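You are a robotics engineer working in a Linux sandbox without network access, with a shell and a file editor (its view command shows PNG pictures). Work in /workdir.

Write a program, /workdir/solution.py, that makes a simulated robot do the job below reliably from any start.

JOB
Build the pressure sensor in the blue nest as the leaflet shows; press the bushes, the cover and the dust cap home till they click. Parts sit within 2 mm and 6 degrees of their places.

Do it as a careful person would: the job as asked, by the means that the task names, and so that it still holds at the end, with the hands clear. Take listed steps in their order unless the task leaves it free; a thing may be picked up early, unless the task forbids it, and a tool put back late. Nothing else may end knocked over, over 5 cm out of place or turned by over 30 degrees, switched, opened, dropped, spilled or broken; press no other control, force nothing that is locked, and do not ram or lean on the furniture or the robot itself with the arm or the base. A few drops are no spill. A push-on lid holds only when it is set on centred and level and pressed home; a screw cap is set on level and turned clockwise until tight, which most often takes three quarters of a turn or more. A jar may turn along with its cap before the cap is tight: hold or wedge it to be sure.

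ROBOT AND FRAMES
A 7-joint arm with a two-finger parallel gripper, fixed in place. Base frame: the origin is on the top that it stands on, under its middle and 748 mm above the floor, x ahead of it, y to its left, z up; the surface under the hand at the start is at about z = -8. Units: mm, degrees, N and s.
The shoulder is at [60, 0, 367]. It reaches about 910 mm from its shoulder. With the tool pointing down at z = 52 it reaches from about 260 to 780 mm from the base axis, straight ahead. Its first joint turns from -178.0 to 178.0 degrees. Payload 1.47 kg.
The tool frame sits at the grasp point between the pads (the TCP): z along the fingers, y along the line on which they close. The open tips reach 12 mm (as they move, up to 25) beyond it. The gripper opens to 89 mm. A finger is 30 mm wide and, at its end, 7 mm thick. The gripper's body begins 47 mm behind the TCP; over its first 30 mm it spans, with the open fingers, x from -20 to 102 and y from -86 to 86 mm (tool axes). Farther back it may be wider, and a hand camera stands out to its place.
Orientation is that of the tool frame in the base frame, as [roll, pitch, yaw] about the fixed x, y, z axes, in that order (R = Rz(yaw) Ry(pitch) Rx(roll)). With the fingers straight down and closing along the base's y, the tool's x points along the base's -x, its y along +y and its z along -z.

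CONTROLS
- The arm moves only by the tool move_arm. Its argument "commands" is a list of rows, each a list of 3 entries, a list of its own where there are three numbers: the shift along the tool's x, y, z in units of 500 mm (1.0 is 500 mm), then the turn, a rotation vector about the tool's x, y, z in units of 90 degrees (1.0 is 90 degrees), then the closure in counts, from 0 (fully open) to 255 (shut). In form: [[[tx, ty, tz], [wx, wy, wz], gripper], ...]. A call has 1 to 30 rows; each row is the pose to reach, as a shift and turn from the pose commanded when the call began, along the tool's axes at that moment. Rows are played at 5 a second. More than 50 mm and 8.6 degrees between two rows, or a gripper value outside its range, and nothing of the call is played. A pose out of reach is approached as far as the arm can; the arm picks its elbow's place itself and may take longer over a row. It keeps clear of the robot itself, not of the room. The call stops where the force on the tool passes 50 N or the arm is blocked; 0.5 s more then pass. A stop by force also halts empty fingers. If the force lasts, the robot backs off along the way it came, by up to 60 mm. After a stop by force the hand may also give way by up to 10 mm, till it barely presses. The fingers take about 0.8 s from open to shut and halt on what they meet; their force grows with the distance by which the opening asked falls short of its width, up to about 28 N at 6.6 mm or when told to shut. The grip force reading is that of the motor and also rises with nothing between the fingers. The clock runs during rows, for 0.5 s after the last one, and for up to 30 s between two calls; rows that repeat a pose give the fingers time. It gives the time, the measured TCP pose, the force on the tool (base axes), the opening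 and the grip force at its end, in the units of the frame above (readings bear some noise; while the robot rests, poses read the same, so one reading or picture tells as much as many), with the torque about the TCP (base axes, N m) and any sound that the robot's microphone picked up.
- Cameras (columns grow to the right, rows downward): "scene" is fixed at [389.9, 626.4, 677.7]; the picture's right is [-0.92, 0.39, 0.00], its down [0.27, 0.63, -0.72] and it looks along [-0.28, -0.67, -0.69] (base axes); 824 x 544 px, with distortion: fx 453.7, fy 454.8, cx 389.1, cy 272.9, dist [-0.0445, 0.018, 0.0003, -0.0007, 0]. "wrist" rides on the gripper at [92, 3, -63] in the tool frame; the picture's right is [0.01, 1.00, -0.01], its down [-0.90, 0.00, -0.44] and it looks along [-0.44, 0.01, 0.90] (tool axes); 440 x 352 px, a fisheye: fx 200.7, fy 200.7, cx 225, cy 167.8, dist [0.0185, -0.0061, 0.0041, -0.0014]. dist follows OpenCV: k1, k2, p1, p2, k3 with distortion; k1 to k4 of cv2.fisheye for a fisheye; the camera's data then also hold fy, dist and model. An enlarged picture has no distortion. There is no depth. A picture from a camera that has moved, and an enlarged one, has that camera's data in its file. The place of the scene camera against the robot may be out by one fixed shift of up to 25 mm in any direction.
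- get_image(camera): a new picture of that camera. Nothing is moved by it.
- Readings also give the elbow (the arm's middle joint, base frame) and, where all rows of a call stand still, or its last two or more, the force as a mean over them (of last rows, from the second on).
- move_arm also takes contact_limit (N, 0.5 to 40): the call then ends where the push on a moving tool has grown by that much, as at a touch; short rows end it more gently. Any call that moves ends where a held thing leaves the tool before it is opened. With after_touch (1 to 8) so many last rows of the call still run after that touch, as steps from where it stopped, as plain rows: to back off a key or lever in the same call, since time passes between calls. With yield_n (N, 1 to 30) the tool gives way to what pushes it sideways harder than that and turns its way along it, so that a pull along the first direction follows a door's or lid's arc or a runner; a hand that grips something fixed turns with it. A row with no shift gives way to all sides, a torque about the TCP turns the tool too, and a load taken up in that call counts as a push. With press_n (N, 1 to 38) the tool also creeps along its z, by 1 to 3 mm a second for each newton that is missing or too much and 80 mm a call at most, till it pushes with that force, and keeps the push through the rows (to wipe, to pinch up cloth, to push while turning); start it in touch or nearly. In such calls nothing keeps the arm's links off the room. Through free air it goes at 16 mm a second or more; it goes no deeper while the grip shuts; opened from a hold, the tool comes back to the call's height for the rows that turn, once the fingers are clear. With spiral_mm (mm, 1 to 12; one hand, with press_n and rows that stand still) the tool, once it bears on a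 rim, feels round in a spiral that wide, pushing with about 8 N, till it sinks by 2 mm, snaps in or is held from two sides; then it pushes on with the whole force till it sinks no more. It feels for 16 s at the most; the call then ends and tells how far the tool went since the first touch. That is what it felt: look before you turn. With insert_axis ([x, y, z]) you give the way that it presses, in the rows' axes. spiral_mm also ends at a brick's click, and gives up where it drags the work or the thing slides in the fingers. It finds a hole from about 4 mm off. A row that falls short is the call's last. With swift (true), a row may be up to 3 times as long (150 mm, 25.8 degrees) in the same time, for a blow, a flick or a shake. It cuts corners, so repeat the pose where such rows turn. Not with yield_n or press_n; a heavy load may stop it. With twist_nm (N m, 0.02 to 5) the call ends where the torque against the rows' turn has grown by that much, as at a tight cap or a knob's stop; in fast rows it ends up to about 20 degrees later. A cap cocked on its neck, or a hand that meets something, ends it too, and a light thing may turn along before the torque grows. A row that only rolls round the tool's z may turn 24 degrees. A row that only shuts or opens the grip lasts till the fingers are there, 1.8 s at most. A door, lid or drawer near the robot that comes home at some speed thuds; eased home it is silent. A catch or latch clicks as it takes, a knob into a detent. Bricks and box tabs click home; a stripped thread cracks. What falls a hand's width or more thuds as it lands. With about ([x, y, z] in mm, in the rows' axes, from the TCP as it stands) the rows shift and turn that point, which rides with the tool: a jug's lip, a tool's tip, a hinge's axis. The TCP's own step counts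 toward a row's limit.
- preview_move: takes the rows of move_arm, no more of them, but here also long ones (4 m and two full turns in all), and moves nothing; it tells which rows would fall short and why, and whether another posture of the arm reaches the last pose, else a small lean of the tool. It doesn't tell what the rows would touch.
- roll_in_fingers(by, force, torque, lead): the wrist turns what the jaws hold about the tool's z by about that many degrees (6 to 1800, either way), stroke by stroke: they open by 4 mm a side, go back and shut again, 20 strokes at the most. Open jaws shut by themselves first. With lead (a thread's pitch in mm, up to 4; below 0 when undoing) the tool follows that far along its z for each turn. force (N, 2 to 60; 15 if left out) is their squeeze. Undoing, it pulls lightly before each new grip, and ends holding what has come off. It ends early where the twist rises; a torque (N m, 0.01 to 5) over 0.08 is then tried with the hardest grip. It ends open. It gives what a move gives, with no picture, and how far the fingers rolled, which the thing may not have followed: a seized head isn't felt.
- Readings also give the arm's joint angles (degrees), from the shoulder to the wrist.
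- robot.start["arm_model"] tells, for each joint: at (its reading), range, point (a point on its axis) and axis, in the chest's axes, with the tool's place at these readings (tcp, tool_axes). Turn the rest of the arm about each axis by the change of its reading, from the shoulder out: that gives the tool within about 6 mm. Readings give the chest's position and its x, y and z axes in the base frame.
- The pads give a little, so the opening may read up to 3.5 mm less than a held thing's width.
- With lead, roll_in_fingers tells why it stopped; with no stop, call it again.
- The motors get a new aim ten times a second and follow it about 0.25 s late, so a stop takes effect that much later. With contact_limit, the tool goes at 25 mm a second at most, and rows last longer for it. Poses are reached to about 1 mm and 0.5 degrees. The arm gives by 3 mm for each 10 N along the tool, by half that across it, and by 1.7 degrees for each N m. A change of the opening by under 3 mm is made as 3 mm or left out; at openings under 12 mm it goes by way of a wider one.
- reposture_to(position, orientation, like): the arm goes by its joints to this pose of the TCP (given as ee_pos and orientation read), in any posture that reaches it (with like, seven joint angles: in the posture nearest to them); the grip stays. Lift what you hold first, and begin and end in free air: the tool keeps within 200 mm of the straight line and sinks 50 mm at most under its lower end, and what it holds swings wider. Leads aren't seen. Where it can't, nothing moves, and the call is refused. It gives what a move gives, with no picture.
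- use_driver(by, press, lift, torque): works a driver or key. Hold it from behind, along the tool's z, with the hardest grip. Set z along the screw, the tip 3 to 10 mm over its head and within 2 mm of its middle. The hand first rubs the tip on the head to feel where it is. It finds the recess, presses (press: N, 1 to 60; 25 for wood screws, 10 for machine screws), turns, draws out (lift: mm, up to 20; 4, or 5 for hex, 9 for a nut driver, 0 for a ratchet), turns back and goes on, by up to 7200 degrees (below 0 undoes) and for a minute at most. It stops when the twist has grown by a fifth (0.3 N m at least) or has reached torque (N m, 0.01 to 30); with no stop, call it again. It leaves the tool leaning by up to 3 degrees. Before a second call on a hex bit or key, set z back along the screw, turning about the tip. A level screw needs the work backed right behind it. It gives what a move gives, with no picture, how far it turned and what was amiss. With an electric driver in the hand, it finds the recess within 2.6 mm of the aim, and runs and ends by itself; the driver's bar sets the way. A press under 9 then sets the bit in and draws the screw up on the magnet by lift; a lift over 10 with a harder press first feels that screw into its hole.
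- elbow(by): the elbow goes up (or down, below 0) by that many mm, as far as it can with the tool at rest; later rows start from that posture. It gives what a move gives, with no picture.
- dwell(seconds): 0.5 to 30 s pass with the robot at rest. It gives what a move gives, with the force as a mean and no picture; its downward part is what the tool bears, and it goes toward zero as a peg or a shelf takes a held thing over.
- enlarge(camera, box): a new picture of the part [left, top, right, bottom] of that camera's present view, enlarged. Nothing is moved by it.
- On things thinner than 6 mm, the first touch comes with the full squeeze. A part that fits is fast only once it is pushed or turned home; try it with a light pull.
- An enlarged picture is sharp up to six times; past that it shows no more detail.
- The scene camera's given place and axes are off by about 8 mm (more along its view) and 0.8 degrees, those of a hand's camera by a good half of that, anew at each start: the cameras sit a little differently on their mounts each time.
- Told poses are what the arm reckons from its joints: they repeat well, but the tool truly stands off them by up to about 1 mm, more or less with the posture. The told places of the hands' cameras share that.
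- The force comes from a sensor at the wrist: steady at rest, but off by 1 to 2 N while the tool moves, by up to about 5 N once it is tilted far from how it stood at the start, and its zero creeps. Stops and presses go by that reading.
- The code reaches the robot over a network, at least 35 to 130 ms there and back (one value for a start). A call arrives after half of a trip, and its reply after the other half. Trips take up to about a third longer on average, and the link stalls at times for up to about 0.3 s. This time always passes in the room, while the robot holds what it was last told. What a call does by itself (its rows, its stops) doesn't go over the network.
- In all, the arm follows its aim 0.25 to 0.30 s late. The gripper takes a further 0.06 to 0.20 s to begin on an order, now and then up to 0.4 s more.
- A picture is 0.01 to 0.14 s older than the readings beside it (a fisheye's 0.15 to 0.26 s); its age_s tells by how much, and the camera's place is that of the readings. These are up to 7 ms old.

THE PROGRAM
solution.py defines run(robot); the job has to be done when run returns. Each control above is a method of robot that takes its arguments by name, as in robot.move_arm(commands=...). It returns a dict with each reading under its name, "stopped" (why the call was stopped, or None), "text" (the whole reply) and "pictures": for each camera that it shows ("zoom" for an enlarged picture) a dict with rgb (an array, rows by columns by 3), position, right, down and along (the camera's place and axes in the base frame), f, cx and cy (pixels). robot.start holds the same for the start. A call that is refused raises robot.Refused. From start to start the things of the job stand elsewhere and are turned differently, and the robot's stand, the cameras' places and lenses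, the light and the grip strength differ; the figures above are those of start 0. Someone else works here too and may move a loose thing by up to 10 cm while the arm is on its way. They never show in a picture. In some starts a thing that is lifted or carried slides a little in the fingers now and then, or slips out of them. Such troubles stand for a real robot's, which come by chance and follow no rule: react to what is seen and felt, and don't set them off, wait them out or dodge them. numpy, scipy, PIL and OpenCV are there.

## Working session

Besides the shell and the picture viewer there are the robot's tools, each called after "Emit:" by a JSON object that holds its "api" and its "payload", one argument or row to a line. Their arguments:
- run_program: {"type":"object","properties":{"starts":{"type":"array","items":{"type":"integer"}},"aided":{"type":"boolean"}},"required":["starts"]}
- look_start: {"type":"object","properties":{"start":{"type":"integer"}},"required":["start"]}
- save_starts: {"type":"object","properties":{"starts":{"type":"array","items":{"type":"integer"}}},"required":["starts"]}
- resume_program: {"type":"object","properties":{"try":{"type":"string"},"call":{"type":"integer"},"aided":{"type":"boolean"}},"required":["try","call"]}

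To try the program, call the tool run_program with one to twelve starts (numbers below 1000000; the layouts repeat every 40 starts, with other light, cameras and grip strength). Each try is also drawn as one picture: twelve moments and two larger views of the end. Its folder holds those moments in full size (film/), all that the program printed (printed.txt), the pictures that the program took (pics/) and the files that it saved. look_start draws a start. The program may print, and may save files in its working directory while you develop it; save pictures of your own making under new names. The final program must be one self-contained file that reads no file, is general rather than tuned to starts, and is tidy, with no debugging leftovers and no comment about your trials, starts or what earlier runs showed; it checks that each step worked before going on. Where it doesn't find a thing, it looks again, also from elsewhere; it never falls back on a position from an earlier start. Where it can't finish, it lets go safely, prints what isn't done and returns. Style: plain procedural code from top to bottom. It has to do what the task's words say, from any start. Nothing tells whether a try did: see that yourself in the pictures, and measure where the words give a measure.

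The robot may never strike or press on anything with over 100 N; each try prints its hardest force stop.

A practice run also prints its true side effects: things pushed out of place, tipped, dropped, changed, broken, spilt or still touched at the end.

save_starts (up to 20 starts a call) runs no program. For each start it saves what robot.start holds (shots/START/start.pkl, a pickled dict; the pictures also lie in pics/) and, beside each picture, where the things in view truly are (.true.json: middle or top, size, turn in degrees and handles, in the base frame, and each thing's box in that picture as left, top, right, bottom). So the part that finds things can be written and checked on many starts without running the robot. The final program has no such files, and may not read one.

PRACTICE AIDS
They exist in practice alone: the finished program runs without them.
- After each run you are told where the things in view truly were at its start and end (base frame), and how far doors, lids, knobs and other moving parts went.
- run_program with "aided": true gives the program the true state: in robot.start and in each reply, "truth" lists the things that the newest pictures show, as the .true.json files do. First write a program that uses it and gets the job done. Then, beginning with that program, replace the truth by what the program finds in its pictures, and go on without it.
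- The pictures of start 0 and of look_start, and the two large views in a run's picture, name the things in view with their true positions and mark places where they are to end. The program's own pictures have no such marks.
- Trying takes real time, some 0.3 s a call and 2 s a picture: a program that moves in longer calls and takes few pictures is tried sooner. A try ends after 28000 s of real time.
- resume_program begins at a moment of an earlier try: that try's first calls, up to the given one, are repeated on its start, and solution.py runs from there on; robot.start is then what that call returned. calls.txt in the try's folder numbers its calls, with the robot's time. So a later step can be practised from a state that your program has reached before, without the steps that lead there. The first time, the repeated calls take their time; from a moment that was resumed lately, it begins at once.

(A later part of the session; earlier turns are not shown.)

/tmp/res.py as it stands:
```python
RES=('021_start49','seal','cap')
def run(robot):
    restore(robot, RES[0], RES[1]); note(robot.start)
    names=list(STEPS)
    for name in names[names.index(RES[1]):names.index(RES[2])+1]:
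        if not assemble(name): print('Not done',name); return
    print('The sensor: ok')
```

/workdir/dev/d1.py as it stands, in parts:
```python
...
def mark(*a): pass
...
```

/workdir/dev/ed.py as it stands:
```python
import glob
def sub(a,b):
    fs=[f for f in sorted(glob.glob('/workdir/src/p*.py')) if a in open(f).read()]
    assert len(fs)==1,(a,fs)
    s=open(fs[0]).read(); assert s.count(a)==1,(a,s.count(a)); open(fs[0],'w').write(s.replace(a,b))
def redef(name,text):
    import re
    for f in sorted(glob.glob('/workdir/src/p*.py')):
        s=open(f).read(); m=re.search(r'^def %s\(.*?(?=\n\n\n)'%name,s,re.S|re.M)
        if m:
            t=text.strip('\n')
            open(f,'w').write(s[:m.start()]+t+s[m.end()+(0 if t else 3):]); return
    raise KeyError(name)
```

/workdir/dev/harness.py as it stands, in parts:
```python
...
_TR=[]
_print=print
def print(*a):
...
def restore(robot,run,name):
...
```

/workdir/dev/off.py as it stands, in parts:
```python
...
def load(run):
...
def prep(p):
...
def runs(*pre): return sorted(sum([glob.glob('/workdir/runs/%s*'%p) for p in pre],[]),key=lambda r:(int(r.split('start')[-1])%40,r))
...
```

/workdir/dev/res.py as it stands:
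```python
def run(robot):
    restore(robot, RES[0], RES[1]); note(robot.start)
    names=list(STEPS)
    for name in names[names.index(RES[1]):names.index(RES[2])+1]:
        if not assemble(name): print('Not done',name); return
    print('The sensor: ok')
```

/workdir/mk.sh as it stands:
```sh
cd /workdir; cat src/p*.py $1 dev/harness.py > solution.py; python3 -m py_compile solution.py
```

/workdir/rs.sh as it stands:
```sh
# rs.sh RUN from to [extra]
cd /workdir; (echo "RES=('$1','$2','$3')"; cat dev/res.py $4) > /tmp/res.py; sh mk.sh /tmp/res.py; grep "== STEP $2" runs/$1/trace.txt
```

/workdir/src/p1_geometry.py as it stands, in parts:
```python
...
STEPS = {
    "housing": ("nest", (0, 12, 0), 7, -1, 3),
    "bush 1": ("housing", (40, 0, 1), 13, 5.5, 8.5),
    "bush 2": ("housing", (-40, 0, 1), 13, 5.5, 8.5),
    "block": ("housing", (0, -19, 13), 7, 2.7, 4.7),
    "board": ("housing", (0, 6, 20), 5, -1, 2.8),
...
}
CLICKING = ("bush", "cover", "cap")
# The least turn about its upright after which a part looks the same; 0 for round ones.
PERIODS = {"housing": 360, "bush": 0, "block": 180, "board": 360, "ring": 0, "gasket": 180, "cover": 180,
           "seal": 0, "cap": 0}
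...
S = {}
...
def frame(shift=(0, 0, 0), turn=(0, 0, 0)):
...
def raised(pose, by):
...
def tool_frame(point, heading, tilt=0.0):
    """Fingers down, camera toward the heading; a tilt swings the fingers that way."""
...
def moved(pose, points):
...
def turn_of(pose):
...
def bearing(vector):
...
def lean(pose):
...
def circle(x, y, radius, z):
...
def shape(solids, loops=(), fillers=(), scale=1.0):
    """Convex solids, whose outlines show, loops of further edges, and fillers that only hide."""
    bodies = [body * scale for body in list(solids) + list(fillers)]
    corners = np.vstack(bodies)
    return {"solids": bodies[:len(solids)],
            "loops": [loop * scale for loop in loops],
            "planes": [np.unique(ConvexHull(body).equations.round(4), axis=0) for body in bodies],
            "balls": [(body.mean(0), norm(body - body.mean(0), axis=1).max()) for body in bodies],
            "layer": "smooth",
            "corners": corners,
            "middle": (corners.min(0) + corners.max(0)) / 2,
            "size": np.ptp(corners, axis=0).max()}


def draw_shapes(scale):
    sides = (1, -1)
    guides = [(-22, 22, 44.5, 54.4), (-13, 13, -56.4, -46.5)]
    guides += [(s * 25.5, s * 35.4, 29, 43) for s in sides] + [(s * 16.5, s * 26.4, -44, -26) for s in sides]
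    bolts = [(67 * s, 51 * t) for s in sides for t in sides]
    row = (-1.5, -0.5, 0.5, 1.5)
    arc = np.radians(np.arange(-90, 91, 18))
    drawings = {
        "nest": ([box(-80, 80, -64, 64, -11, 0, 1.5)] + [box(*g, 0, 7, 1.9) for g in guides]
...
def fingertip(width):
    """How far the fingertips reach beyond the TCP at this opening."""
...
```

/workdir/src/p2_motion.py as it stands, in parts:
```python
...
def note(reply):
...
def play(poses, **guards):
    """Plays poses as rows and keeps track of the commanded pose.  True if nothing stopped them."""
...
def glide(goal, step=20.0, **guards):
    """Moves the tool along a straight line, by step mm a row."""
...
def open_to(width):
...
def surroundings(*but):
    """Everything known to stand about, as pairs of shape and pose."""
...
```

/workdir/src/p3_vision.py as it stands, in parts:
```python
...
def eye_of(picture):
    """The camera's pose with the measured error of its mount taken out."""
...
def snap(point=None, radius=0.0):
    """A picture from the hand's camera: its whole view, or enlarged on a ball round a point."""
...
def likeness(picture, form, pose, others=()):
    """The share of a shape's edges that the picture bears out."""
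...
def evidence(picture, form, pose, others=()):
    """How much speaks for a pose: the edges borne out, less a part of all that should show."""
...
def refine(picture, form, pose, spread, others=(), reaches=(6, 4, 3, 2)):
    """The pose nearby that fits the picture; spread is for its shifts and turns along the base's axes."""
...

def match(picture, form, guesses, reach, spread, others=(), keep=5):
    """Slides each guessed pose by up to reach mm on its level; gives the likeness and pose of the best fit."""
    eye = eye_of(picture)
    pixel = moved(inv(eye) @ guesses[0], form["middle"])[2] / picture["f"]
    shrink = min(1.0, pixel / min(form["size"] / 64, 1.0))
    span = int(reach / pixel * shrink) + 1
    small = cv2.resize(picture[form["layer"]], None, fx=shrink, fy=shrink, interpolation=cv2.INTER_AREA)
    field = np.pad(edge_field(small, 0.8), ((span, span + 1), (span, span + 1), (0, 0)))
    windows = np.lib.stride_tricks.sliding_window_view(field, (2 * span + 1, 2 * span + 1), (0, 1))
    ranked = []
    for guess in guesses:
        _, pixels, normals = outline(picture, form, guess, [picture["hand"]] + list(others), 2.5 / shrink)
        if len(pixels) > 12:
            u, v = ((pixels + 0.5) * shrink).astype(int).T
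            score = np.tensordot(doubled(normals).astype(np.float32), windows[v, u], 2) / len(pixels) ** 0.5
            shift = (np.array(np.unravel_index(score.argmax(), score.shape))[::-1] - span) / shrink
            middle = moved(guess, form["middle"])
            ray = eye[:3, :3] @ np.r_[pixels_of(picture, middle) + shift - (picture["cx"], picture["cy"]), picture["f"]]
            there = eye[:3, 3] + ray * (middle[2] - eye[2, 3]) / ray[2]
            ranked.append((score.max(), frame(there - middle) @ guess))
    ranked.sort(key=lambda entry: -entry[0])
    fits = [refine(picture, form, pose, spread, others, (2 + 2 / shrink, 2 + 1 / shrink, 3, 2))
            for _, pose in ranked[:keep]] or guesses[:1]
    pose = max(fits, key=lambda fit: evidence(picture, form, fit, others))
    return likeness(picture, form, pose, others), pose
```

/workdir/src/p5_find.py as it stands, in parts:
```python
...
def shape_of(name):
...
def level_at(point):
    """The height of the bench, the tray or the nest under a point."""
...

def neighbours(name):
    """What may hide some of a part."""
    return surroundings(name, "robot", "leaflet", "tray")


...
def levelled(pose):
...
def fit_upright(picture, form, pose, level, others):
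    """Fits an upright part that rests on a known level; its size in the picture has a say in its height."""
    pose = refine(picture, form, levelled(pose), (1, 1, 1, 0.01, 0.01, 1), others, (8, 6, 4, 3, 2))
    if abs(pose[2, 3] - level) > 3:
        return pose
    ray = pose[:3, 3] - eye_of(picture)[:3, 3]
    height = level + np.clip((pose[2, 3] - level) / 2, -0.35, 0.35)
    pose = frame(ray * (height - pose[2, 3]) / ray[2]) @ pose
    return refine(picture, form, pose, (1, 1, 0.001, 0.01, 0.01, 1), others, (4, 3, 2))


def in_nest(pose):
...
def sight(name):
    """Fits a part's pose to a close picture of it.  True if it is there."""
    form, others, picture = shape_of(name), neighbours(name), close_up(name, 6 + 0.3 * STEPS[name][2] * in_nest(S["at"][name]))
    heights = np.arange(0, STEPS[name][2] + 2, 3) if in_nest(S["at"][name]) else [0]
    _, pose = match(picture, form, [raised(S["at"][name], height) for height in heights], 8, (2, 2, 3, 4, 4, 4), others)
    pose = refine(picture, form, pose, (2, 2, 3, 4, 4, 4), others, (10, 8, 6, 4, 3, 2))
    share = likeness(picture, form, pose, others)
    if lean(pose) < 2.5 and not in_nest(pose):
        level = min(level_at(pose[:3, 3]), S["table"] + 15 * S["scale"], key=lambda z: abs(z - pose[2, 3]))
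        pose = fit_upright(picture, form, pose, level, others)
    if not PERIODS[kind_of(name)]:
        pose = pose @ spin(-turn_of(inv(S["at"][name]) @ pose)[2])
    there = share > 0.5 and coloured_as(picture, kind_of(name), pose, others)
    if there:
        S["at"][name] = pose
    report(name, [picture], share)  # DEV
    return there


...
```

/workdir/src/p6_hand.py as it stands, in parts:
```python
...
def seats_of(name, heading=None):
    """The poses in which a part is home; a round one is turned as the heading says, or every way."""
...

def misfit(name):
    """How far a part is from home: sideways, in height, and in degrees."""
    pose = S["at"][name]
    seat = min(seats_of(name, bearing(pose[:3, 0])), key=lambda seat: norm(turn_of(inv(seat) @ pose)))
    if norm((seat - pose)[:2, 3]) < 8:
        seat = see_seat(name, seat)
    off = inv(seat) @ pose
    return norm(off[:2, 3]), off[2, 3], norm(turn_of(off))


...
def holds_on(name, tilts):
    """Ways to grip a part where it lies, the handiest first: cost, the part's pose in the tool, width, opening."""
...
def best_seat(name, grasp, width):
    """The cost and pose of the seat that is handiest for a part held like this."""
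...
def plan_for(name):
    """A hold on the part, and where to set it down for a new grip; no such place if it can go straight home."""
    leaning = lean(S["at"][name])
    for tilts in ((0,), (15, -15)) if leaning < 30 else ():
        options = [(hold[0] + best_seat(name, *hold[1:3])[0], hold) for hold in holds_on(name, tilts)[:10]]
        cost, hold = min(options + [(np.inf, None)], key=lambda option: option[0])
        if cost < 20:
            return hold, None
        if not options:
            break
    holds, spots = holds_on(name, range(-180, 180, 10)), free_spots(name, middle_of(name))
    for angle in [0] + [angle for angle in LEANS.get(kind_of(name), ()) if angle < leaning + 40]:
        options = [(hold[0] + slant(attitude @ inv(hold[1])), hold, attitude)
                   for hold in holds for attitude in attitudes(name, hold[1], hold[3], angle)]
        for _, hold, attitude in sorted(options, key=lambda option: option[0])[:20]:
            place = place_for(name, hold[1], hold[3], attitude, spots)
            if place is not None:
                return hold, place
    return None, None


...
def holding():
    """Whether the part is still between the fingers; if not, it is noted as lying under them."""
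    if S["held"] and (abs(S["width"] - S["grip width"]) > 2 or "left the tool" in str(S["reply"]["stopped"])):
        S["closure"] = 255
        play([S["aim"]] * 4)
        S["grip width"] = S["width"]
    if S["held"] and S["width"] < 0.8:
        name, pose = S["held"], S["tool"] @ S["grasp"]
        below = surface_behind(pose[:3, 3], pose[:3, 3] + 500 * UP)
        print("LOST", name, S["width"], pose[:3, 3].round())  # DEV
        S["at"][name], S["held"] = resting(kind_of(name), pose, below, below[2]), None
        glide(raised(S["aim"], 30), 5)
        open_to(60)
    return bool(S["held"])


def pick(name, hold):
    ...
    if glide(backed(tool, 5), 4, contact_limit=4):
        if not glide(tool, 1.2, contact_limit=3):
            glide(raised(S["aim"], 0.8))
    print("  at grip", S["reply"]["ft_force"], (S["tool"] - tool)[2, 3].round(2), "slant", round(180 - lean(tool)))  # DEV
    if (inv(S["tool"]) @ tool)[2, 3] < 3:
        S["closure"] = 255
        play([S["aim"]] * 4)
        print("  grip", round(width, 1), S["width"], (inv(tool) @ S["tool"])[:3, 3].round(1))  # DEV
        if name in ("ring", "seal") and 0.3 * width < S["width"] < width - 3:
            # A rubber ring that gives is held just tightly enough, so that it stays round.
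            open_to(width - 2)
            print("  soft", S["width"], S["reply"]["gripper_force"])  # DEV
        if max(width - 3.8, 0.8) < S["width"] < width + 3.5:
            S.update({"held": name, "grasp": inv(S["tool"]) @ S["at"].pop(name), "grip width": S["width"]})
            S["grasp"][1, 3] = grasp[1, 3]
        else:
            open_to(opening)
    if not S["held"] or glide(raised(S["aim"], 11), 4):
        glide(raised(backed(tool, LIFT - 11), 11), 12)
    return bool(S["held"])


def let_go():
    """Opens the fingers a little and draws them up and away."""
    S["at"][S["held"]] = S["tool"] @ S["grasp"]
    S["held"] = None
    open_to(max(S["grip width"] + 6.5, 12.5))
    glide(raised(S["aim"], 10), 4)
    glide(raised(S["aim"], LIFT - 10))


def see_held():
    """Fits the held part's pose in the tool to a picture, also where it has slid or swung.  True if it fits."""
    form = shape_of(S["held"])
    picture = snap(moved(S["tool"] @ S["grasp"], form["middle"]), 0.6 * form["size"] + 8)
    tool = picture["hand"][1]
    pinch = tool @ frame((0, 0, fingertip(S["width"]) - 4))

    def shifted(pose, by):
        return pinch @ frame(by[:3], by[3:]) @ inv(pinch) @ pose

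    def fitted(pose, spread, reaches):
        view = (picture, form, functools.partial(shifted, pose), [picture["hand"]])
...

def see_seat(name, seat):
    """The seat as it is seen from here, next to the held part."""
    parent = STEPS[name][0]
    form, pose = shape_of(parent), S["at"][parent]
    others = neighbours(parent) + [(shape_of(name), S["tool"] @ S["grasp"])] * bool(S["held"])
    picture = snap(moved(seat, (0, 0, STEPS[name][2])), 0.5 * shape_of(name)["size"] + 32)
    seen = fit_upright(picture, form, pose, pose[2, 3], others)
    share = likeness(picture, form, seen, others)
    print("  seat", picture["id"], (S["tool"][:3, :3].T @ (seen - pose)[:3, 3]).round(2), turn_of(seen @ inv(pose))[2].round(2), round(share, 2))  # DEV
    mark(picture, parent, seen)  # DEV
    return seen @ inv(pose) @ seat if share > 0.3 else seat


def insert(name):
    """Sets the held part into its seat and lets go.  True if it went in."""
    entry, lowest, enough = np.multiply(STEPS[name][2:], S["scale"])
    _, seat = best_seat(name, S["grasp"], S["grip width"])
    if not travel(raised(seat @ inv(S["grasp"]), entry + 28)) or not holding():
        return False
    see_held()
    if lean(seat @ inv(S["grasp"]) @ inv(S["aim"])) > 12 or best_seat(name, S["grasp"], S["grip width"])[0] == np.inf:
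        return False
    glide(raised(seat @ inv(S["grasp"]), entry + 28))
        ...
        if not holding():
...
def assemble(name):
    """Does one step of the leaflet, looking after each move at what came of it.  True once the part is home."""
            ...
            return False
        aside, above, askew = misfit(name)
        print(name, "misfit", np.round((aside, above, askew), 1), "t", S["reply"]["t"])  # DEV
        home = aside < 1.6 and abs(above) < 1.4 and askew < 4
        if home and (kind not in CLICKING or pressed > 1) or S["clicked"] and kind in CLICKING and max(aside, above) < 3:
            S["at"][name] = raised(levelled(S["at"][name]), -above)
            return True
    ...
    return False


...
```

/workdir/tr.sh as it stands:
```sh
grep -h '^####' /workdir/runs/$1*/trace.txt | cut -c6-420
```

```bash
cd /workdir && cat > /tmp/e.py <<'E'
exec(open('/workdir/dev/ed.py').read())
sub('''def match(''','''def best_fit(picture, form, pose, spread, others):
    """Refines a pose from several sides, since a fit can catch on the wrong one of two edges that run alongside."""
    fits = [refine(picture, form, pose, spread, others, (10, 8, 6, 4, 3, 2))]
    fits += [refine(picture, form, frame(shift) @ fits[0], spread, others, (4, 3, 2))
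             for shift in circle(0, 0, 1.3, 0)[::4]]
    return max(fits, key=lambda fit: evidence(picture, form, fit, others))


def match(''')
sub('''pose = refine(picture, form, levelled(pose), (1, 1, 1, 0.01, 0.01, 1), others, (8, 6, 4, 3, 2))''','''pose = best_fit(picture, form, levelled(pose), (1, 1, 1, 0.01, 0.01, 1), others)''')
sub('''pose = refine(picture, form, pose, (2, 2, 3, 4, 4, 4), others, (10, 8, 6, 4, 3, 2))''','''pose = best_fit(picture, form, pose, (2, 2, 3, 4, 4, 4), others)''')
sub('''    parent = STEPS[name][0]
    form, pose = shape_of(parent)''','''    parent = STEPS[name][0].replace("board", "housing")
    form, pose = shape_of(parent)''')
redef('misfit','''
def misfit(name):
    """A part's seat, and the part's pose in that seat as it is seen from here."""
    pose = S["at"][name]
    seat = min(seats_of(name, bearing(pose[:3, 0])), key=lambda seat: norm(turn_of(inv(seat) @ pose)))
    return seat, inv(see_seat(name, seat) if norm((seat - pose)[:2, 3]) < 8 else seat) @ pose
''')
sub('''        aside, above, askew = misfit(name)
''','''        seat, off = misfit(name)
        aside, above, askew = norm(off[:2, 3]), off[2, 3], norm(turn_of(off))
''')
sub('''raised(levelled(S["at"][name]), -above)''','''seat @ raised(levelled(off), -above)''')
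E
python3 /tmp/e.py; cat > /tmp/q.py <<'E'
exec(open('/workdir/dev/off.py').read())
for r in runs(sys.argv[1]):
    P=load(r); out=[]; t=time.time(); n=0
    for p in P:
        if p['tag']!='see_seat' or 'fit' not in p: continue
        prep(p); S.update(at=dict(p['at']),held=p['held'],grasp=p['grasp'],tool=p['tool'])
        parent=p['fit'][0]; a=p['fit'][1]
        if parent=='board': a=a@inv(S['at']['board'])@S['at']['housing']; parent='housing'
        form,pose=shape_of(parent),S['at'][parent]
        others=neighbours(parent)+([(shape_of(p['held']),p['tool']@p['grasp'])] if p['held'] else [])
        c=fit_upright(p,form,pose,pose[2,3],others); n+=1
        d=[(p['tool'][:3,:3].T@(c-x)[:3,3])[:2] for x in (a,pose)]
        if norm(d[0])>0.45 or likeness(p,form,c,others)<0.55: print(r[-8:],p['id'],p['fit'][0],p['held'],d[0].round(1),d[1].round(1),[round(likeness(p,form,x,others),2) for x in (a,c)])
    print((time.time()-t)/n)
E
python3 /tmp/q.py 032_start1 > /tmp/o1 & python3 /tmp/q.py 029_start8[3459] >/tmp/o2;  python3 /tmp/q.py 032_start99; wait; cat /tmp/o1 /tmp/o2
```

```text
_start99 60 housing board [0.2 1.5] [-0.9  1. ] [0.54, 0.7]
_start99 71 board ring [-0.8 -0.1] [-0.6  0.9] [0.42, 0.77]
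_start99 75 board ring [-1.3 -0.4] [-0.7  0.8] [0.36, 0.76]
_start99 77 board ring [ 0.5 -0.4] [-0.5  0.6] [0.54, 0.76]
_start99 87 board ring [-0.7  0.1] [-0.3  0.7] [0.46, 0.78]
_start99 89 board None [-0.4  1. ] [-0.5  0.9] [0.31, 0.79]
_start99 96 housing None [-1.1  1.2] [-0.3  0.8] [0.54, 0.7]
0.405261053758509
start100 43 housing None [-1.9  0.8] [-1.3  0.4] [0.6, 0.79]
start100 52 housing None [-1.3  0.5] [-0.9  0.5] [0.48, 0.74]
start100 73 board ring [0.2 1.2] [-0.2  0.8] [0.29, 0.66]
start100 75 board None [-0.9  0.9] [-0.6  0.5] [0.17, 0.69]
start100 90 housing cover [ 1.1 -0.6] [ 1.1 -0.8] [0.56, 0.49]
start100 92 housing None [0.  0.5] [-0.3 -0.3] [0.46, 0.33]
start100 94 housing None [0. 0.] [0.3 0.1] [0.41, 0.41]
0.454288539432344
start105 84 board ring [0.1 0.9] [-0.2  0.5] [0.42, 0.78]
start105 86 board None [-0.3  0.4] [0.1 0.4] [0.36, 0.73]
start105 106 housing None [0.2 0.7] [-0.2  0.7] [0.68, 0.6]
start105 130 cover None [-0.7 -0.6] [-0.8 -0.4] [0.56, 0.87]
0.39167160193125405
start106 72 board ring [-0.7  0.2] [-1.   0.1] [0.65, 0.74]
start106 91 housing None [ 1.  -0.1] [ 0.9 -0.9] [0.57, 0.53]
start106 93 housing None [ 0.5 -0.2] [ 1.1 -0.5] [0.51, 0.53]
0.45730628286089214
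start112 82 housing None [-1.   1.3] [-0.1  0.8] [0.57, 0.77]
start112 94 housing None [1.8 0.1] [1.9 1.4] [0.63, 0.65]
start112 106 housing None [ 0.7 -0.9] [ 0.6 -0.7] [0.69, 0.51]
0.434631418298792
0.43163344264030457
_start84 71 board ring [-0.3 -0.7] [ 0.1 -0.1] [0.38, 0.79]
_start84 73 board None [-0.4 -0.6] [-0.5 -0. ] [0.32, 0.74]
0.3715980529785156
_start85 64 housing board [-0.3  0.5] [-0.   1.1] [0.48, 0.67]
_start85 73 board None [0.3 0.4] [0.3 0.7] [0.42, 0.71]
_start85 97 housing cover [ 0.8 -0.9] [ 1.1 -0.6] [0.55, 0.36]
0.4079760948816935
_start89 60 housing board [-0.  0.] [-0.8 -0.1] [0.52, 0.52]
_start89 67 board ring [ 0.5 -0.3] [-0.7  0.3] [0.49, 0.58]
_start89 69 board None [-0.8  0.3] [-0.6  0.7] [0.14, 0.62]
_start89 74 housing gasket [-0.1  0. ] [-1.2  0.9] [0.51, 0.51]
_start89 76 housing None [-1.   0.9] [-1.1  0.5] [0.46, 0.65]
_start89 84 housing cover [-0.6 -0.1] [-0.7  0.7] [0.28, 0.46]
_start89 94 cover None [-1.  -0.8] [-0.6 -1.8] [0.41, 0.65]
_start89 104 cover cap [-0.7 -0.3] [-2.7 -0.4] [0.65, 0.76]
0.38028208140669195
```

```bash
cd /workdir && cat > /tmp/e.py <<'E'
exec(open('/workdir/dev/ed.py').read())
sub('''            "loops": [loop''','''            "fillers": bodies[len(solids):],
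            "loops": [loop''')
sub('''    return max(fits, key=lambda fit: evidence(picture, form, fit, others))


def match''','''    return max(fits, key=lambda fit: likeness(picture, form, fit, others))


def match''')
redef('see_seat','''
def see_seat(name, seat):
    """The seat as it is seen from here, next to the held part, by a fit of all that it belongs to."""
    names = S["done"] if STEPS[name][0] in ("housing", "board") else STEPS[name][:1]
    pose = S["at"][names[0]]
    form = shape(*([moved(inv(pose) @ S["at"][other], body) for other in names for body in shape_of(other)[key]]
                   for key in ("solids", "loops", "fillers")))
    others = neighbours(*names) + [(shape_of(name), S["tool"] @ S["grasp"])] * bool(S["held"])
    picture = snap(moved(seat, (0, 0, STEPS[name][2])), 0.5 * shape_of(name)["size"] + 32)
    seen = fit_upright(picture, form, pose, pose[2, 3], others)
    share = likeness(picture, form, seen, others)
    print("  seat", picture["id"], (S["tool"][:3, :3].T @ (seen - pose)[:3, 3]).round(2), turn_of(seen @ inv(pose))[2].round(2), round(share, 2))  # DEV
    mark(picture, names[0], seen)  # DEV
    return seen @ inv(pose) @ seat if share > 0.3 else seat
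''')
sub('''def neighbours(name):
    """What may hide some of a part."""
    return surroundings(name, ''','''def neighbours(*names):
    """What may hide some of these parts."""
    return surroundings(*names, ''')
E
python3 /tmp/e.py; sh rs.sh 032_start100 seal cap
```

```text
#### == STEP seal call 371
```

Emit:
{"api": "resume_program", "payload": {
  "try": "032_start100",
  "call": 371,
  "aided": true
}}

```text
start 100: the program ran to its end; ended at 1266 s after 518 calls; force stops 0; side effects: none; picture: runs/036_start100/film.png
truly, at the start (base frame, mm): open housing middle [166.0, 763.0, 10.0], turned -94.0 degrees; contact block middle [116.0, 303.0, 15.0], turned 15.0 degrees; circuit board middle [217.0, 340.0, 13.0], turned -79.0 degrees; gel ring middle [168.0, 201.0, 17.0], turned -67.0 degrees; cover gasket middle [267.0, 162.0, 15.0], turned 114.0 degrees; stem seal middle [188.0, 154.0, 15.0], turned -67.0 degrees; stem cover middle [336.0, 565.0, 21.0], turned -75.0 degrees; flanged bush middle [125.0, 622.0, 6.0], turned -50.0 degrees; flanged bush middle [444.0, 323.0, 6.0], turned 111.0 degrees; dust cap middle [60.0, 232.0, 6.0], turned -98.0 degrees
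truly, at the end (base frame, mm): open housing middle [200.0, 509.0, 22.0], turned -86.0 degrees; cover gasket middle [214.0, 511.0, 28.0], turned 94.0 degrees; stem seal middle [214.0, 511.0, 56.0], turned -176.0 degrees; stem cover middle [213.0, 510.0, 54.0], turned -86.0 degrees; flanged bush middle [210.0, 551.0, 20.0], turned -46.0 degrees; flanged bush middle [216.0, 470.0, 20.0], turned 162.0 degrees; dust cap middle [213.0, 510.0, 72.0], turned 177.0 degrees; kitting board middle [208.0, 220.0, 7.0], turned -67.0 degrees; leaflet middle [536.0, 587.0, 130.0], turned -72.0 degrees
The sensor: ok
real 737 cpu 149
```

```bash
cd /workdir && sh tr.sh 036 | grep -v "^   rec"
```

```text
== STEP seal call 0
  see [0] 1.0 lean 0.0 err [-0.2 -0.9 -0.5] tilt 0
seal misfit [357.4 -40.9   0. ] t 517.7
  see [1] 1.0 lean 0.0 err [-0.4 -0.9 -0.4] tilt 0
  at grip [0.0, -0.4, 0.4] 0.46 slant 10
  grip 24.4 23.9 [ 0.   0.  -0.4]
  held 2 [-0.14  0.04  0.08 -0.74  0.78  0.49] 0.92
  see [4] 1.0 lean 0.0 err [ 0.1 -0.2 -0.6] tilt 0
  see [5] 0.99 lean 0.0 err [-0.6 -0.3 -0.8] tilt 0
seal misfit [319.7 -56.2   0. ] t 566.8
  see [6] 0.97 lean 3.3 err [-2.7 -2.4 -4. ] tilt 0
  at grip [-0.1, -0.4, 1.2] 5.24 slant 3
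  see [8] 1.0 lean 0.0 err [ 0.1 -0.3 -0.6] tilt 0
  see [9] 0.99 lean 0.0 err [-0.6 -0.2 -0.7] tilt 0
seal misfit [319.6 -56.2   0. ] t 588.8
  see [10] 0.97 lean 0.0 err [-0.7 -0.1 -0.8] tilt 0
  at grip [0.1, -0.4, 0.3] 1.76 slant 0
  grip 24.4 11.6 [-0.6 -0.3 -1.8]
  soft 22.8 0.8
  held 11 [-13.66  -0.46   6.22   0.21 -23.17   0.45] 0.31
  held 12 [-6.88  0.34  9.41 -0.08 19.49 -0.13] 0.21
  seat 13 [ 0.24 -0.2   0.35] -0.05 0.6
  down (0, 0) [  0.04   0.46 -18.6 ] [ 0.1 -0.  -0.2] [-0.3, -0.5, 0.5]
  see [14] 0.48 lean 0.0 err [-129.6  291.7   55.5] tilt 0
  see [15] 0.64 lean 0.0 err [-129.6  291.7   55.5] tilt 0
  see [23] 0.86 lean 0.0 err [-0.   0.9 -0.1] tilt 0
  see [24] 0.99 lean 0.0 err [-0.7  0.1 -0.8] tilt 0
seal misfit [318.8 -56.2   0. ] t 661.7
  see [25] 0.95 lean 3.2 err [-1.3 -2.9 -4.2] tilt 0
  at grip [0.3, -1.5, 1.9] 5.36 slant 3
  see [27] 1.0 lean 0.0 err [-0.1  0.  -0.6] tilt 0
  see [28] 0.98 lean 0.0 err [-0.7 -0.2 -0.8] tilt 0
seal misfit [319.1 -56.2   0. ] t 683.5
  see [29] 0.98 lean 0.0 err [-0.5  0.1 -0.8] tilt 0
  at grip [-0.1, -0.6, 0.6] 1.96 slant 0
  grip 24.4 10.8 [-0.  -0.2 -2.9]
  soft 22.4 1.2
  held 30 [-14.66   0.1    7.28  -0.03 -24.68  -0.07] 0.28
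  held 31 [-20.46  -0.28   0.22   0.02 -18.2    0.24] 0.21
  seat 32 [ 0.1  -0.06  0.32] -0.12 0.71
  down (0, 0) [ -0.08  -0.1  -18.57] [ 0.1 -0.2 -0.1] [-0.1, -0.3, 0.5]
  see [33] 0.57 lean 0.0 err [-129.6  291.7   55.5] tilt 0
  see [34] 0.66 lean 0.0 err [-129.6  291.7   55.5] tilt 0
  see [42] 0.83 lean 0.0 err [ 0.6  0.3 -1. ] tilt 0
  see [43] 0.99 lean 0.0 err [-0.6 -0.3 -0.8] tilt 0
seal misfit [319.2 -56.2   0. ] t 757.8
  see [44] 0.99 lean 0.0 err [-0.1 -0.3 -0.6] tilt 0
  at grip [-0.3, -0.7, 0.4] 1.97 slant 0
  grip 24.4 10.8 [ 0.3 -0.1 -2.8]
  soft 22.8 1.3
  held 45 [-15.23  -0.39   8.53   0.17 -26.38   0.31] 0.25
  held 46 [-19.97  -0.14   0.19   0.03 -17.93   0.13] 0.2
  seat 47 [0.22 0.01 0.35] -0.1 0.7
  down (0, 0) [  0.01  -0.1  -18.49] [ 0.1 -0.1 -0.2] [-0.1, -0.7, 0.4]
  see [48] 0.57 lean 0.0 err [-128.6  291.7   55.5] tilt 0
  see [49] 0.63 lean 0.0 err [-128.6  291.7   55.5] tilt 0
  see [57] 0.86 lean 0.0 err [0.5 0.4 0.4] tilt 0
  see [58] 0.98 lean 0.0 err [-0.1 -0.4 -0.8] tilt 0
seal misfit [319.1 -56.2   0. ] t 834.1
  see [59] 0.98 lean 0.0 err [-0.2  0.1 -0.7] tilt 0
  at grip [-0.3, -0.5, 0.7] 2.04 slant 0
  grip 24.4 10.8 [ 0.4 -0.4 -2.9]
  soft 23.2 0.2
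  held 60 [-11.74  -0.14   5.07   0.07 -20.14   0.16] 0.32
  held 61 [-19.42   0.02   0.08   0.04 -18.37  -0.01] 0.23
  seat 62 [ 0.17 -0.08  0.35] -0.05 0.67
  down (0, 0) [ -0.01   0.12 -18.73] [-0.1 -0.2  0.2] [-0.1, -0.4, 0.4]
  see [63] 0.62 lean 0.0 
  see [64] 0.52 lean 0.0 
  see [66] 1.0 lean 0.0 
  see [67] 0.99 lean 0.0 
seal misfit [117.3 -56.2   0. ] t 885.2
  see [68] 0.98 lean 0.0 
  at grip [0.0, -0.4, 0.5] 1.9 slant 0
  grip 24.4 10.8 [ 0.3  0.  -2.5]
  soft 23.2 0.0
  held 69 [-11.04   0.15   3.88  -0.04 -16.54  -0.1 ] 0.26
  held 70 [-19.02   0.2   -0.94  -0.1  -15.83  -0.29] 0.21
  seat 71 [ 0.23 -0.3   0.35] -0.17 0.74
  down (0, 0) [  0.1    0.2  -18.96] [-0.1 -0.2 -0.1] [-0.2, 0.0, 0.8]
  see [72] 0.51 lean 0.0 
  see [73] 0.6 lean 0.0 
  see [75] 1.0 lean 0.0 
  see [76] 0.98 lean 0.0 
seal misfit [117.  -56.2   0. ] t 935.6
  see [77] 1.0 lean 0.0 
  at grip [-0.2, -0.3, 0.7] 2.11 slant 0
  grip 24.4 10.8 [ 0.3 -0.6 -2.6]
  soft 22.4 0.3
  held 78 [-13.25   0.07   6.35  -0.02 -17.61  -0.08] 0.26
  held 79 [-20.07  -0.19   0.24   0.02 -18.7    0.23] 0.22
  seat 80 [0.03 0.07 0.29] -0.15 0.72
  down (0, 0) [ -0.06  -0.05 -18.79] [ 0.1 -0.1 -0.2] [-0.3, -0.5, 0.5]
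  see [81] 0.61 lean 0.0 err [-116.6   11.7   55.5] tilt 180
  see [82] 0.62 lean 0.0 err [-116.6   11.7   55.5] tilt 180
  see [84] 1.0 lean 0.0 err [ 0.4 -0.1 -1.3] tilt 180
  see [85] 0.98 lean 0.0 err [-0.7 -0.7 -0.8] tilt 180
seal misfit [116.6 -56.2   0. ] t 985.7
  see [86] 0.98 lean 0.0 err [-0.5 -0.6 -0.7] tilt 180
  at grip [0.0, -0.3, 0.6] 2.02 slant 0
   ! 334 [329.1, 499.3, 24.7] stopped in row 4: the held thing left the tool; the commanded pose is now the measured one None
  grip 24.4 0.0 [ 0.1 -0.9 -3.6]
  see [88] 1.0 lean 0.0 err [ 0.8 -0.1 -1.1] tilt 180
  see [89] 1.0 lean 0.0 err [ 0.  -0.2 -0.7] tilt 180
seal misfit [123.1 -56.2   0. ] t 1014.2
  see [90] 0.98 lean 0.0 err [ 0.4 -0.3 -0.6] tilt 180
  at grip [-0.3, -0.2, 0.9] 2.02 slant 0
  grip 24.4 10.8 [-0.3 -0.1 -3.5]
  soft 22.8 0.1
  held 91 [ -9.55   0.01   1.42   0.03 -16.87  -0.01] 0.25
  held 92 [-9.87  0.69 12.32  0.02 16.25 -0.46] 0.2
  seat 93 [ 0.12 -0.01  0.26] -0.09 0.75
  down (0, 0) [  0.46  -0.17 -17.85] [-0.1 -0.1 -0.1] [-0.3, -0.5, 0.9]
  see [94] 0.59 lean 0.0 err [-128.6   21.7   55.5] tilt 180
  see [95] 0.54 lean 0.0 err [-128.6   21.7   55.5] tilt 180
  see [97] 1.0 lean 0.0 err [-0.  -0.6 -1.3] tilt 180
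  see [98] 0.98 lean 0.0 err [-0.5 -0.8 -0.8] tilt 180
seal misfit [130.  -56.2   0. ] t 1062.5
  see [99] 0.98 lean 0.0 err [-0.4 -1.  -0.8] tilt 180
  at grip [-0.3, -0.2, 0.7] 1.76 slant 0
  grip 24.4 10.8 [-0.1 -0.  -3. ]
  soft 23.2 0.0
  held 100 [ 0.24 -0.01  0.24 -0.01  0.07 -0.06] 0.96
  held 101 [-0.09 -0.01  0.08 -0.05 -0.21  0.09] 0.95
  seat 102 [-0.12  0.04  0.35] -0.1 0.73
  down (0, 0) [  0.34   0.74 -18.48] [-0.3 -0.  -0.1] [-0.7, -0.5, 0.8]
  see [103] 0.97 lean 0.6 err [ 0.1 -1.2 -1.1] tilt 180
  seat 104 [ 0.25 -0.17  0.28] -0.16 0.77
seal misfit [ 0.8 21.8  0.6] t 1098.5
  press 2.29 [-0.1  0. ] [-0.5, -0.7, 3.6] False 0.0
  press 2.19 [-0.5  0.2] [-1.1, -0.7, 6.6] False 0.0
  press 1.69 [-0.4 -0. ] [-0.9, -2.4, 10.0] False 0.0
  press 1.49 [-0.4  0.2] [-1.2, -2.3, 13.6] False 0.0
  press 1.19 [-0.4  0.1] [-1.1, -2.2, 16.0] False 0.0
  press 0.99 [-0.6 -0.2] [-1.7, -4.3, 19.7] False 0.0
  ease 3.29 [-1.  -0.1] [-0.5, -0.3, 0.4] 0.0
  seat 105 [-0.38 -0.62  0.22] -0.11 0.67
  press 20.74 [-0.2 -0.1] [-1.2, 0.3, 3.3] False 16.8
  press 20.64 [-0.2 -0.2] [-1.2, 0.2, 6.6] False 16.8
  press 20.64 [-0.1 -0. ] [-1.7, -1.6, 10.4] False 17.2
  press 20.54 [-0.1 -0. ] [-1.5, -2.4, 13.5] False 17.2
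  press 19.84 [0. 0.] [-1.3, -1.9, 16.1] False 17.6
  press 17.24 [-0.1 -0.2] [-2.0, -1.1, 15.4] False 17.2
  press 15.04 [-0.3 -0.1] [-2.2, -1.3, 15.8] False 17.2
  press 13.54 [-0.2 -0.1] [-2.3, -1.2, 15.9] False 17.6
  press 11.04 [-0.3  0.1] [-2.5, -1.8, 16.4] False 17.6
  press 8.74 [-0.3 -0.1] [-1.6, -0.3, 15.1] False 17.2
  press 5.94 [-0.2  0. ] [-1.5, -1.8, 15.7] False 17.6
  press 4.34 [-0.2 -0.1] [-2.5, -1.5, 16.1] False 17.6
  press 1.84 [-0.2 -0.2] [-1.6, 0.1, 15.1] False 17.2
  press 0.34 [-0.1  0.3] [-1.5, -2.2, 16.8] False 17.6
  ease 2.54 [-0.4  0.4] [-0.6, -0.2, 0.4] 16.8
  see [106] 0.98 lean 1.2 err [-0.2 -1.  -1.2] tilt 180
  seat 107 [-0.49  0.26  0.26] -0.13 0.82
seal misfit [ 0.3 -0.5  1.2] t 1154.6
== STEP cap call 446
  see [108] 0.83 lean 0.0 err [ 0.4  0.4 -0.3] tilt 0
cap misfit [317.7 -66.5   0. ] t 1160.2
  see [109] 0.98 lean 0.0 err [ 0.4 -0.1 -0.2] tilt 0
  at grip [-0.5, 0.1, 0.8] 0.4 slant 20
  grip 20.8 20.4 [ 0.2  0.  -0.5]
  held 110 [-0.04  0.28  0.09  0.08  0.18  0.31] 0.92
  see [112] 0.73 lean 0.1 err [ 0.1 -0.4 -0.3] tilt 0
  see [113] 0.81 lean 0.0 err [-0.4 -0.5 -0.2] tilt 0
cap misfit [178.4 -66.4   0. ] t 1208.1
  see [114] 0.81 lean 0.0 err [-0.5 -0.8 -0.2] tilt 0
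  at grip [-0.6, -0.2, 1.1] -0.08 slant 0
  grip 20.8 20.4 [-0.   0.4 -0. ]
  held 115 [ 0.33  0.23  0.18 -0.11  0.2   0.32] 0.91
  held 116 [ 0.04  0.07 -0.07 -0.    0.05  0.31] 0.92
  seat 117 [-1.07  0.18  0.28] -0.13 0.8
  down (0, 0) [ 0.1   0.01 -1.07] [-0.   0.1 -0.1] [-0.2, 0.4, 1.2]
  see [118] 0.8 lean 0.3 err [ 0.2 -0.2  0.9] tilt 0
  seat 119 [-0.56  0.42  0.33] -0.21 0.83
cap misfit [0.5 1.9 0.4] t 1242.4
  press 1.34 [-0.4 -0. ] [0.3, 0.7, 3.4] False 0.0
  press 1.24 [-0.3 -0.1] [0.1, 0.0, 6.6] False 0.0
  press 1.04 [ 0.1 -0.1] [-0.2, -1.2, 10.6] False 0.0
  press 0.94 [0.1 0.1] [-0.3, -0.5, 12.7] False 0.0
  press 0.84 [-0.1  0.2] [-0.7, -2.1, 16.4] False 0.0
   ! 511 [214.2, 510.6, 104.1] None snap
  press -0.46 [-0.4  0.5] [-1.0, -3.3, 20.4] True 0.0
  ease 1.44 [-0.2  0.4] [-0.3, 0.0, 0.9] 0.0
  see [120] 0.79 lean 0.3 err [0.4 0.3 0.4] tilt 0
  seat 121 [-0.29  0.32  0.44] -0.23 0.84
cap misfit [0.2 0.6 0.4] t 1265.6
The sensor: ok
```

```bash
cd /workdir && cat > dev/f1.py <<'E'
def run(robot):
    restore(robot,'032_start100','seal'); note(robot.start); S['closure']=152
    S['aim']=S['tool'].copy()
    P=moved(S['tool'],(0,0,22)); S['at']['seal']=frame((P[0],P[1],S['table']))
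    glide(raised(S['aim'],40))
    for less,up in ((2,0.8),(3,0.8),(4,0.8),(2,0),(3,0),(4,0),(3,0.8),(2,0.8)):
        open_to(32)
        if not sight('seal'): _print('gone'); return
        tool=tool_frame(np.r_[S['at']['seal'][:2,3],S['table']-1+fingertip(24)],40)
        glide(raised(tool,5),6); glide(raised(tool,-1),1.2,contact_limit=3); z=S['tool'][2,3]
        if up: glide(raised(S['aim'],up))
        z1=S['tool'][2,3]
        open_to(24.4-less); a=(z,z1,S['tool'][2,3],S['width'],S['reply']['gripper_force'],S['reply']['ft_force'][2],(S['reply']['stopped'] or '')[:70])
        S.update(held='seal',grasp=inv(S['tool'])@S['at']['seal'])
        glide(raised(S['aim'],11),4); glide(raised(S['aim'],40),12)
        ok=see_held()
        _print(less,up,*a,'|',S['width'],S['reply']['gripper_force'],ok,_TR[-1][4:])
        glide(raised(tool,3),6); open_to(32); S['held']=None; glide(raised(tool,45))
E
sh mk.sh dev/f1.py;  python3 dev/sh.py 036 6 10 100 -n 3 -k 0.9
```

```text
(no output)
```

Emit:
{"api": "resume_program", "payload": {
  "try": "032_start100",
  "call": 406
}}

```text
start 100: the program ran to its end; ended at 704 s after 87 calls; force stops 0; side effects: none; picture: runs/037_start100/film.png
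truly, at the start (base frame, mm): open housing middle [166.0, 763.0, 10.0], turned -94.0 degrees; contact block middle [116.0, 303.0, 15.0], turned 15.0 degrees; circuit board middle [217.0, 340.0, 13.0], turned -79.0 degrees; gel ring middle [168.0, 201.0, 17.0], turned -67.0 degrees; cover gasket middle [267.0, 162.0, 15.0], turned 114.0 degrees; stem seal middle [188.0, 154.0, 15.0], turned -67.0 degrees; stem cover middle [336.0, 565.0, 21.0], turned -75.0 degrees; flanged bush middle [125.0, 622.0, 6.0], turned -50.0 degrees; flanged bush middle [444.0, 323.0, 6.0], turned 111.0 degrees; dust cap middle [60.0, 232.0, 6.0], turned -98.0 degrees
truly, at the end (base frame, mm): open housing middle [200.0, 510.0, 22.0], turned -86.0 degrees; cover gasket middle [214.0, 512.0, 28.0], turned 94.0 degrees; stem seal middle [344.0, 218.0, 0.0], turned 175.0 degrees; stem cover middle [213.0, 511.0, 54.0], turned -86.0 degrees; flanged bush middle [210.0, 552.0, 20.0], turned -46.0 degrees; flanged bush middle [216.0, 471.0, 20.0], turned 162.0 degrees; dust cap middle [60.0, 232.0, 6.0], turned -98.0 degrees; kitting board middle [208.0, 220.0, 7.0], turned -67.0 degrees; leaflet middle [536.0, 587.0, 130.0], turned -72.0 degrees
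2 0.8 22.4 23.4 23.5 22.4 1.2 0.9  | 22.4 0.6 True    held 1 [-0.76 -0.08  1.84 -0.07 -7.73 -0.03] 0.99
3 0.8 22.4 23.2 23.1 21.6 0.8 0.3  | 21.6 0.9 True    held 3 [-6.76 -0.53  7.76 -0.12 -6.52  0.15] 0.98
4 0.8 22.5 23.3 23.4 20.9 0.7 1.0  | 20.9 0.6 True    held 5 [-9.73 -0.73 10.13 -0.25 -8.76  0.27] 0.98
2 0 22.4 22.4 22.8 22.4 0.7 1.5  | 22.0 0.1 True    held 7 [-9.57  0.16 -0.19 -0.26 24.85  0.2 ] 0.45
3 0 22.5 22.5 22.9 21.6 1.1 1.5  | 21.1 0.1 False    held 9 [-10.02   0.35  -0.22  -0.28  24.74   0.14] 0.43
4 0 22.2 22.2 22.6 20.9 1.0 1.6  | 20.4 0.0 False    held 11 [-8.28 -0.09 -0.87 -0.43 25.04  0.5 ] 0.43
3 0.8 22.4 23.3 23.6 21.6 0.8 1.8  | 21.1 0.1 False    held 13 [-10.5    0.12  -0.43  -0.44  24.57   0.39] 0.41
2 0.8 22.3 23.2 23.3 22.8 1.0 1.2  | 23.2 1.2 True    held 15 [-0.71 -0.56  1.01 -0.07 -0.28  0.08] 0.98
real 100 cpu 6
```

View /workdir/view/s.png

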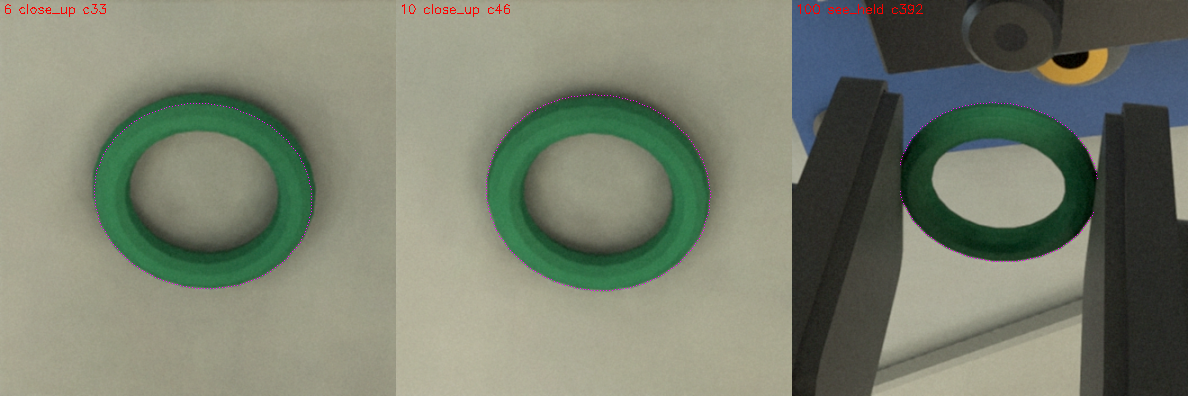

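```bash
cd /workdir && cat > /tmp/e.py <<'E'
exec(open('/workdir/dev/ed.py').read())
sub('''    return max(fits, key=lambda fit: likeness(picture, form, fit, others))


def match''','''    return max(fits, key=lambda fit: evidence(picture, form, fit, others))


def match''')
sub('''        if name in ("ring", "seal") and 0.3 * width < S["width"] < width - 3:
            # A rubber ring that gives is held just tightly enough, so that it stays round.
            open_to(width - 2)
            print("  soft", S["width"], S["reply"]["gripper_force"])  # DEV
        if max(width - 3.8, 0.8) < S["width"] < width + 3.5:
            S.update({"held": name, "grasp": inv(S["tool"]) @ S["at"].pop(name), "grip width": S["width"]})
''','''        if max(0.3 * width if name in RUBBER else width - 3.8, 0.8) < S["width"] < width + 3.5:
            S.update({"held": name, "grasp": inv(S["tool"]) @ S["at"].pop(name), "grip width": width})
''')
sub('''CLICKING = ("bush", "cover", "cap")
''','''CLICKING = ("bush", "cover", "cap")
RUBBER = ("ring", "seal")
''')
sub('''    if S["held"] and (abs(S["width"] - S["grip width"]) > 2 or "left the tool" in str(S["reply"]["stopped"])):
        S["closure"] = 255
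        play([S["aim"]] * 4)
        S["grip width"] = S["width"]
''','''    if S["held"] and (abs(S["width"] - S["grip width"]) > 2 or "left the tool" in str(S["reply"]["stopped"])):
        play([S["aim"]] * 4)
''')
sub('''    open_to(max(S["grip width"] + 6.5, 12.5))''','''    open_to(max(S["grip width"], S["width"], 6) + 6.5)''')
sub('''def see_held():''','''def squashed():
    return S["held"] in RUBBER and S["width"] < S["grip width"] - 2


def held_shape():
    """The shape of the held part; a rubber ring is as narrow as the fingers have made it."""
    if not squashed():
        return shape_of(S["held"])
    return joined([(shape_of(S["held"]), inv(S["grasp"]) @ np.diag([1, S["width"] / S["grip width"], 1, 1]) @ S["grasp"])])


def see_held():''')
sub('''    form = shape_of(S["held"])
    picture = snap(''','''    form = held_shape()
    picture = snap(''')
sub('''def draw_shapes(''','''def joined(things):
    """One shape for several, which are pairs of shape and pose."""
    bodies = [[moved(pose, body) for form, pose in things for body in form[key]] for key in ("solids", "loops", "fillers")]
    return {**shape(*bodies), "layer": things[0][0]["layer"]}


def draw_shapes(''')
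sub('''    form = shape(*([moved(inv(pose) @ S["at"][other], body) for other in names for body in shape_of(other)[key]]
                   for key in ("solids", "loops", "fillers")))
''','''    form = joined([(shape_of(other), inv(pose) @ S["at"][other]) for other in names])
''')
sub('''    _, seat = best_seat(name, S["grasp"], S["grip width"])
    if not travel''','''    if squashed():
        # It cannot enter, but it springs back round and drops on as the fingers open.
        lowest, enough = entry, entry + 2
    _, seat = best_seat(name, S["grasp"], S["grip width"])
    if not travel''')
sub('''((0,), (15, -15)) if leaning''','''((0,), (10, -10, 20, -20)) if leaning''')
sub('''        if not options:
            break
''','')
sub('''holds_on(name, tilts)[:10]]''','''holds_on(name, tilts)[:12]]''')
sub('''    if lean(pose) < 2.5 and not in_nest(pose):
        level = min(level_at(pose[:3, 3]), S["table"] + 15 * S["scale"], key=lambda z: abs(z - pose[2, 3]))
        pose = fit_upright(picture, form, pose, level, others)
''','''    if lean(pose) < 7 and not in_nest(pose):
        level = min(level_at(pose[:3, 3]), S["table"] + 15 * S["scale"], key=lambda z: abs(z - pose[2, 3]))
        upright = fit_upright(picture, form, pose, level, others)
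        if likeness(picture, form, upright, others) > share - 0.12:
            pose = upright
''')
redef('fit_upright','''
def slid_to(picture, pose, height):
    """A pose moved along the line of sight to that height."""
    ray = pose[:3, 3] - eye_of(picture)[:3, 3]
    return frame(ray * (height - pose[2, 3]) / ray[2]) @ pose


def fit_upright(picture, form, pose, level, others):
    """Fits an upright part that rests on a known level; its size in the picture has a say in its height."""
    pose = best_fit(picture, form, slid_to(picture, levelled(pose), level), (1, 1, 1, 0.01, 0.01, 1), others)
    if abs(pose[2, 3] - level) > 3:
        return pose
    pose = slid_to(picture, pose, level + np.clip((pose[2, 3] - level) / 2, -0.35, 0.35))
    return refine(picture, form, pose, (1, 1, 0.001, 0.01, 0.01, 1), others, (4, 3, 2))
''')
E
python3 /tmp/e.py; cat > /tmp/x.py <<'E'
def run(robot):
    restore(robot,'032_start100','seal'); note(robot.start); S['closure']=152
    S['aim']=S['tool'].copy()
    P=moved(S['tool'],(0,0,22)); S['at']['seal']=frame((P[0],P[1],S['table']))
    glide(raised(S['aim'],40))
    _print(assemble('seal'))
E
sh mk.sh /tmp/x.py
```

```text
(no output)
```

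Emit:
{"api": "resume_program", "payload": {
  "try": "032_start100",
  "call": 406,
  "aided": true
}}

```text
start 100: the program ran to its end; ended at 771 s after 140 calls; force stops 0; side effects: none; picture: runs/038_start100/film.png
truly, at the start (base frame, mm): open housing middle [166.0, 763.0, 10.0], turned -94.0 degrees; contact block middle [116.0, 303.0, 15.0], turned 15.0 degrees; circuit board middle [217.0, 340.0, 13.0], turned -79.0 degrees; gel ring middle [168.0, 201.0, 17.0], turned -67.0 degrees; cover gasket middle [267.0, 162.0, 15.0], turned 114.0 degrees; stem seal middle [188.0, 154.0, 15.0], turned -67.0 degrees; stem cover middle [336.0, 565.0, 21.0], turned -75.0 degrees; flanged bush middle [125.0, 622.0, 6.0], turned -50.0 degrees; flanged bush middle [444.0, 323.0, 6.0], turned 111.0 degrees; dust cap middle [60.0, 232.0, 6.0], turned -98.0 degrees
truly, at the end (base frame, mm): open housing middle [200.0, 510.0, 22.0], turned -86.0 degrees; cover gasket middle [214.0, 512.0, 28.0], turned 94.0 degrees; stem seal middle [213.0, 512.0, 56.0], turned 65.0 degrees; stem cover middle [213.0, 511.0, 54.0], turned -86.0 degrees; flanged bush middle [210.0, 552.0, 20.0], turned -46.0 degrees; flanged bush middle [216.0, 471.0, 20.0], turned 162.0 degrees; kitting board middle [208.0, 220.0, 7.0], turned -67.0 degrees; leaflet middle [536.0, 587.0, 130.0], turned -72.0 degrees
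LOST seal 0.0 [222. 502. 103.]
LOST seal 0.0 [207. 407.  46.]
True
real 213 cpu 21
```

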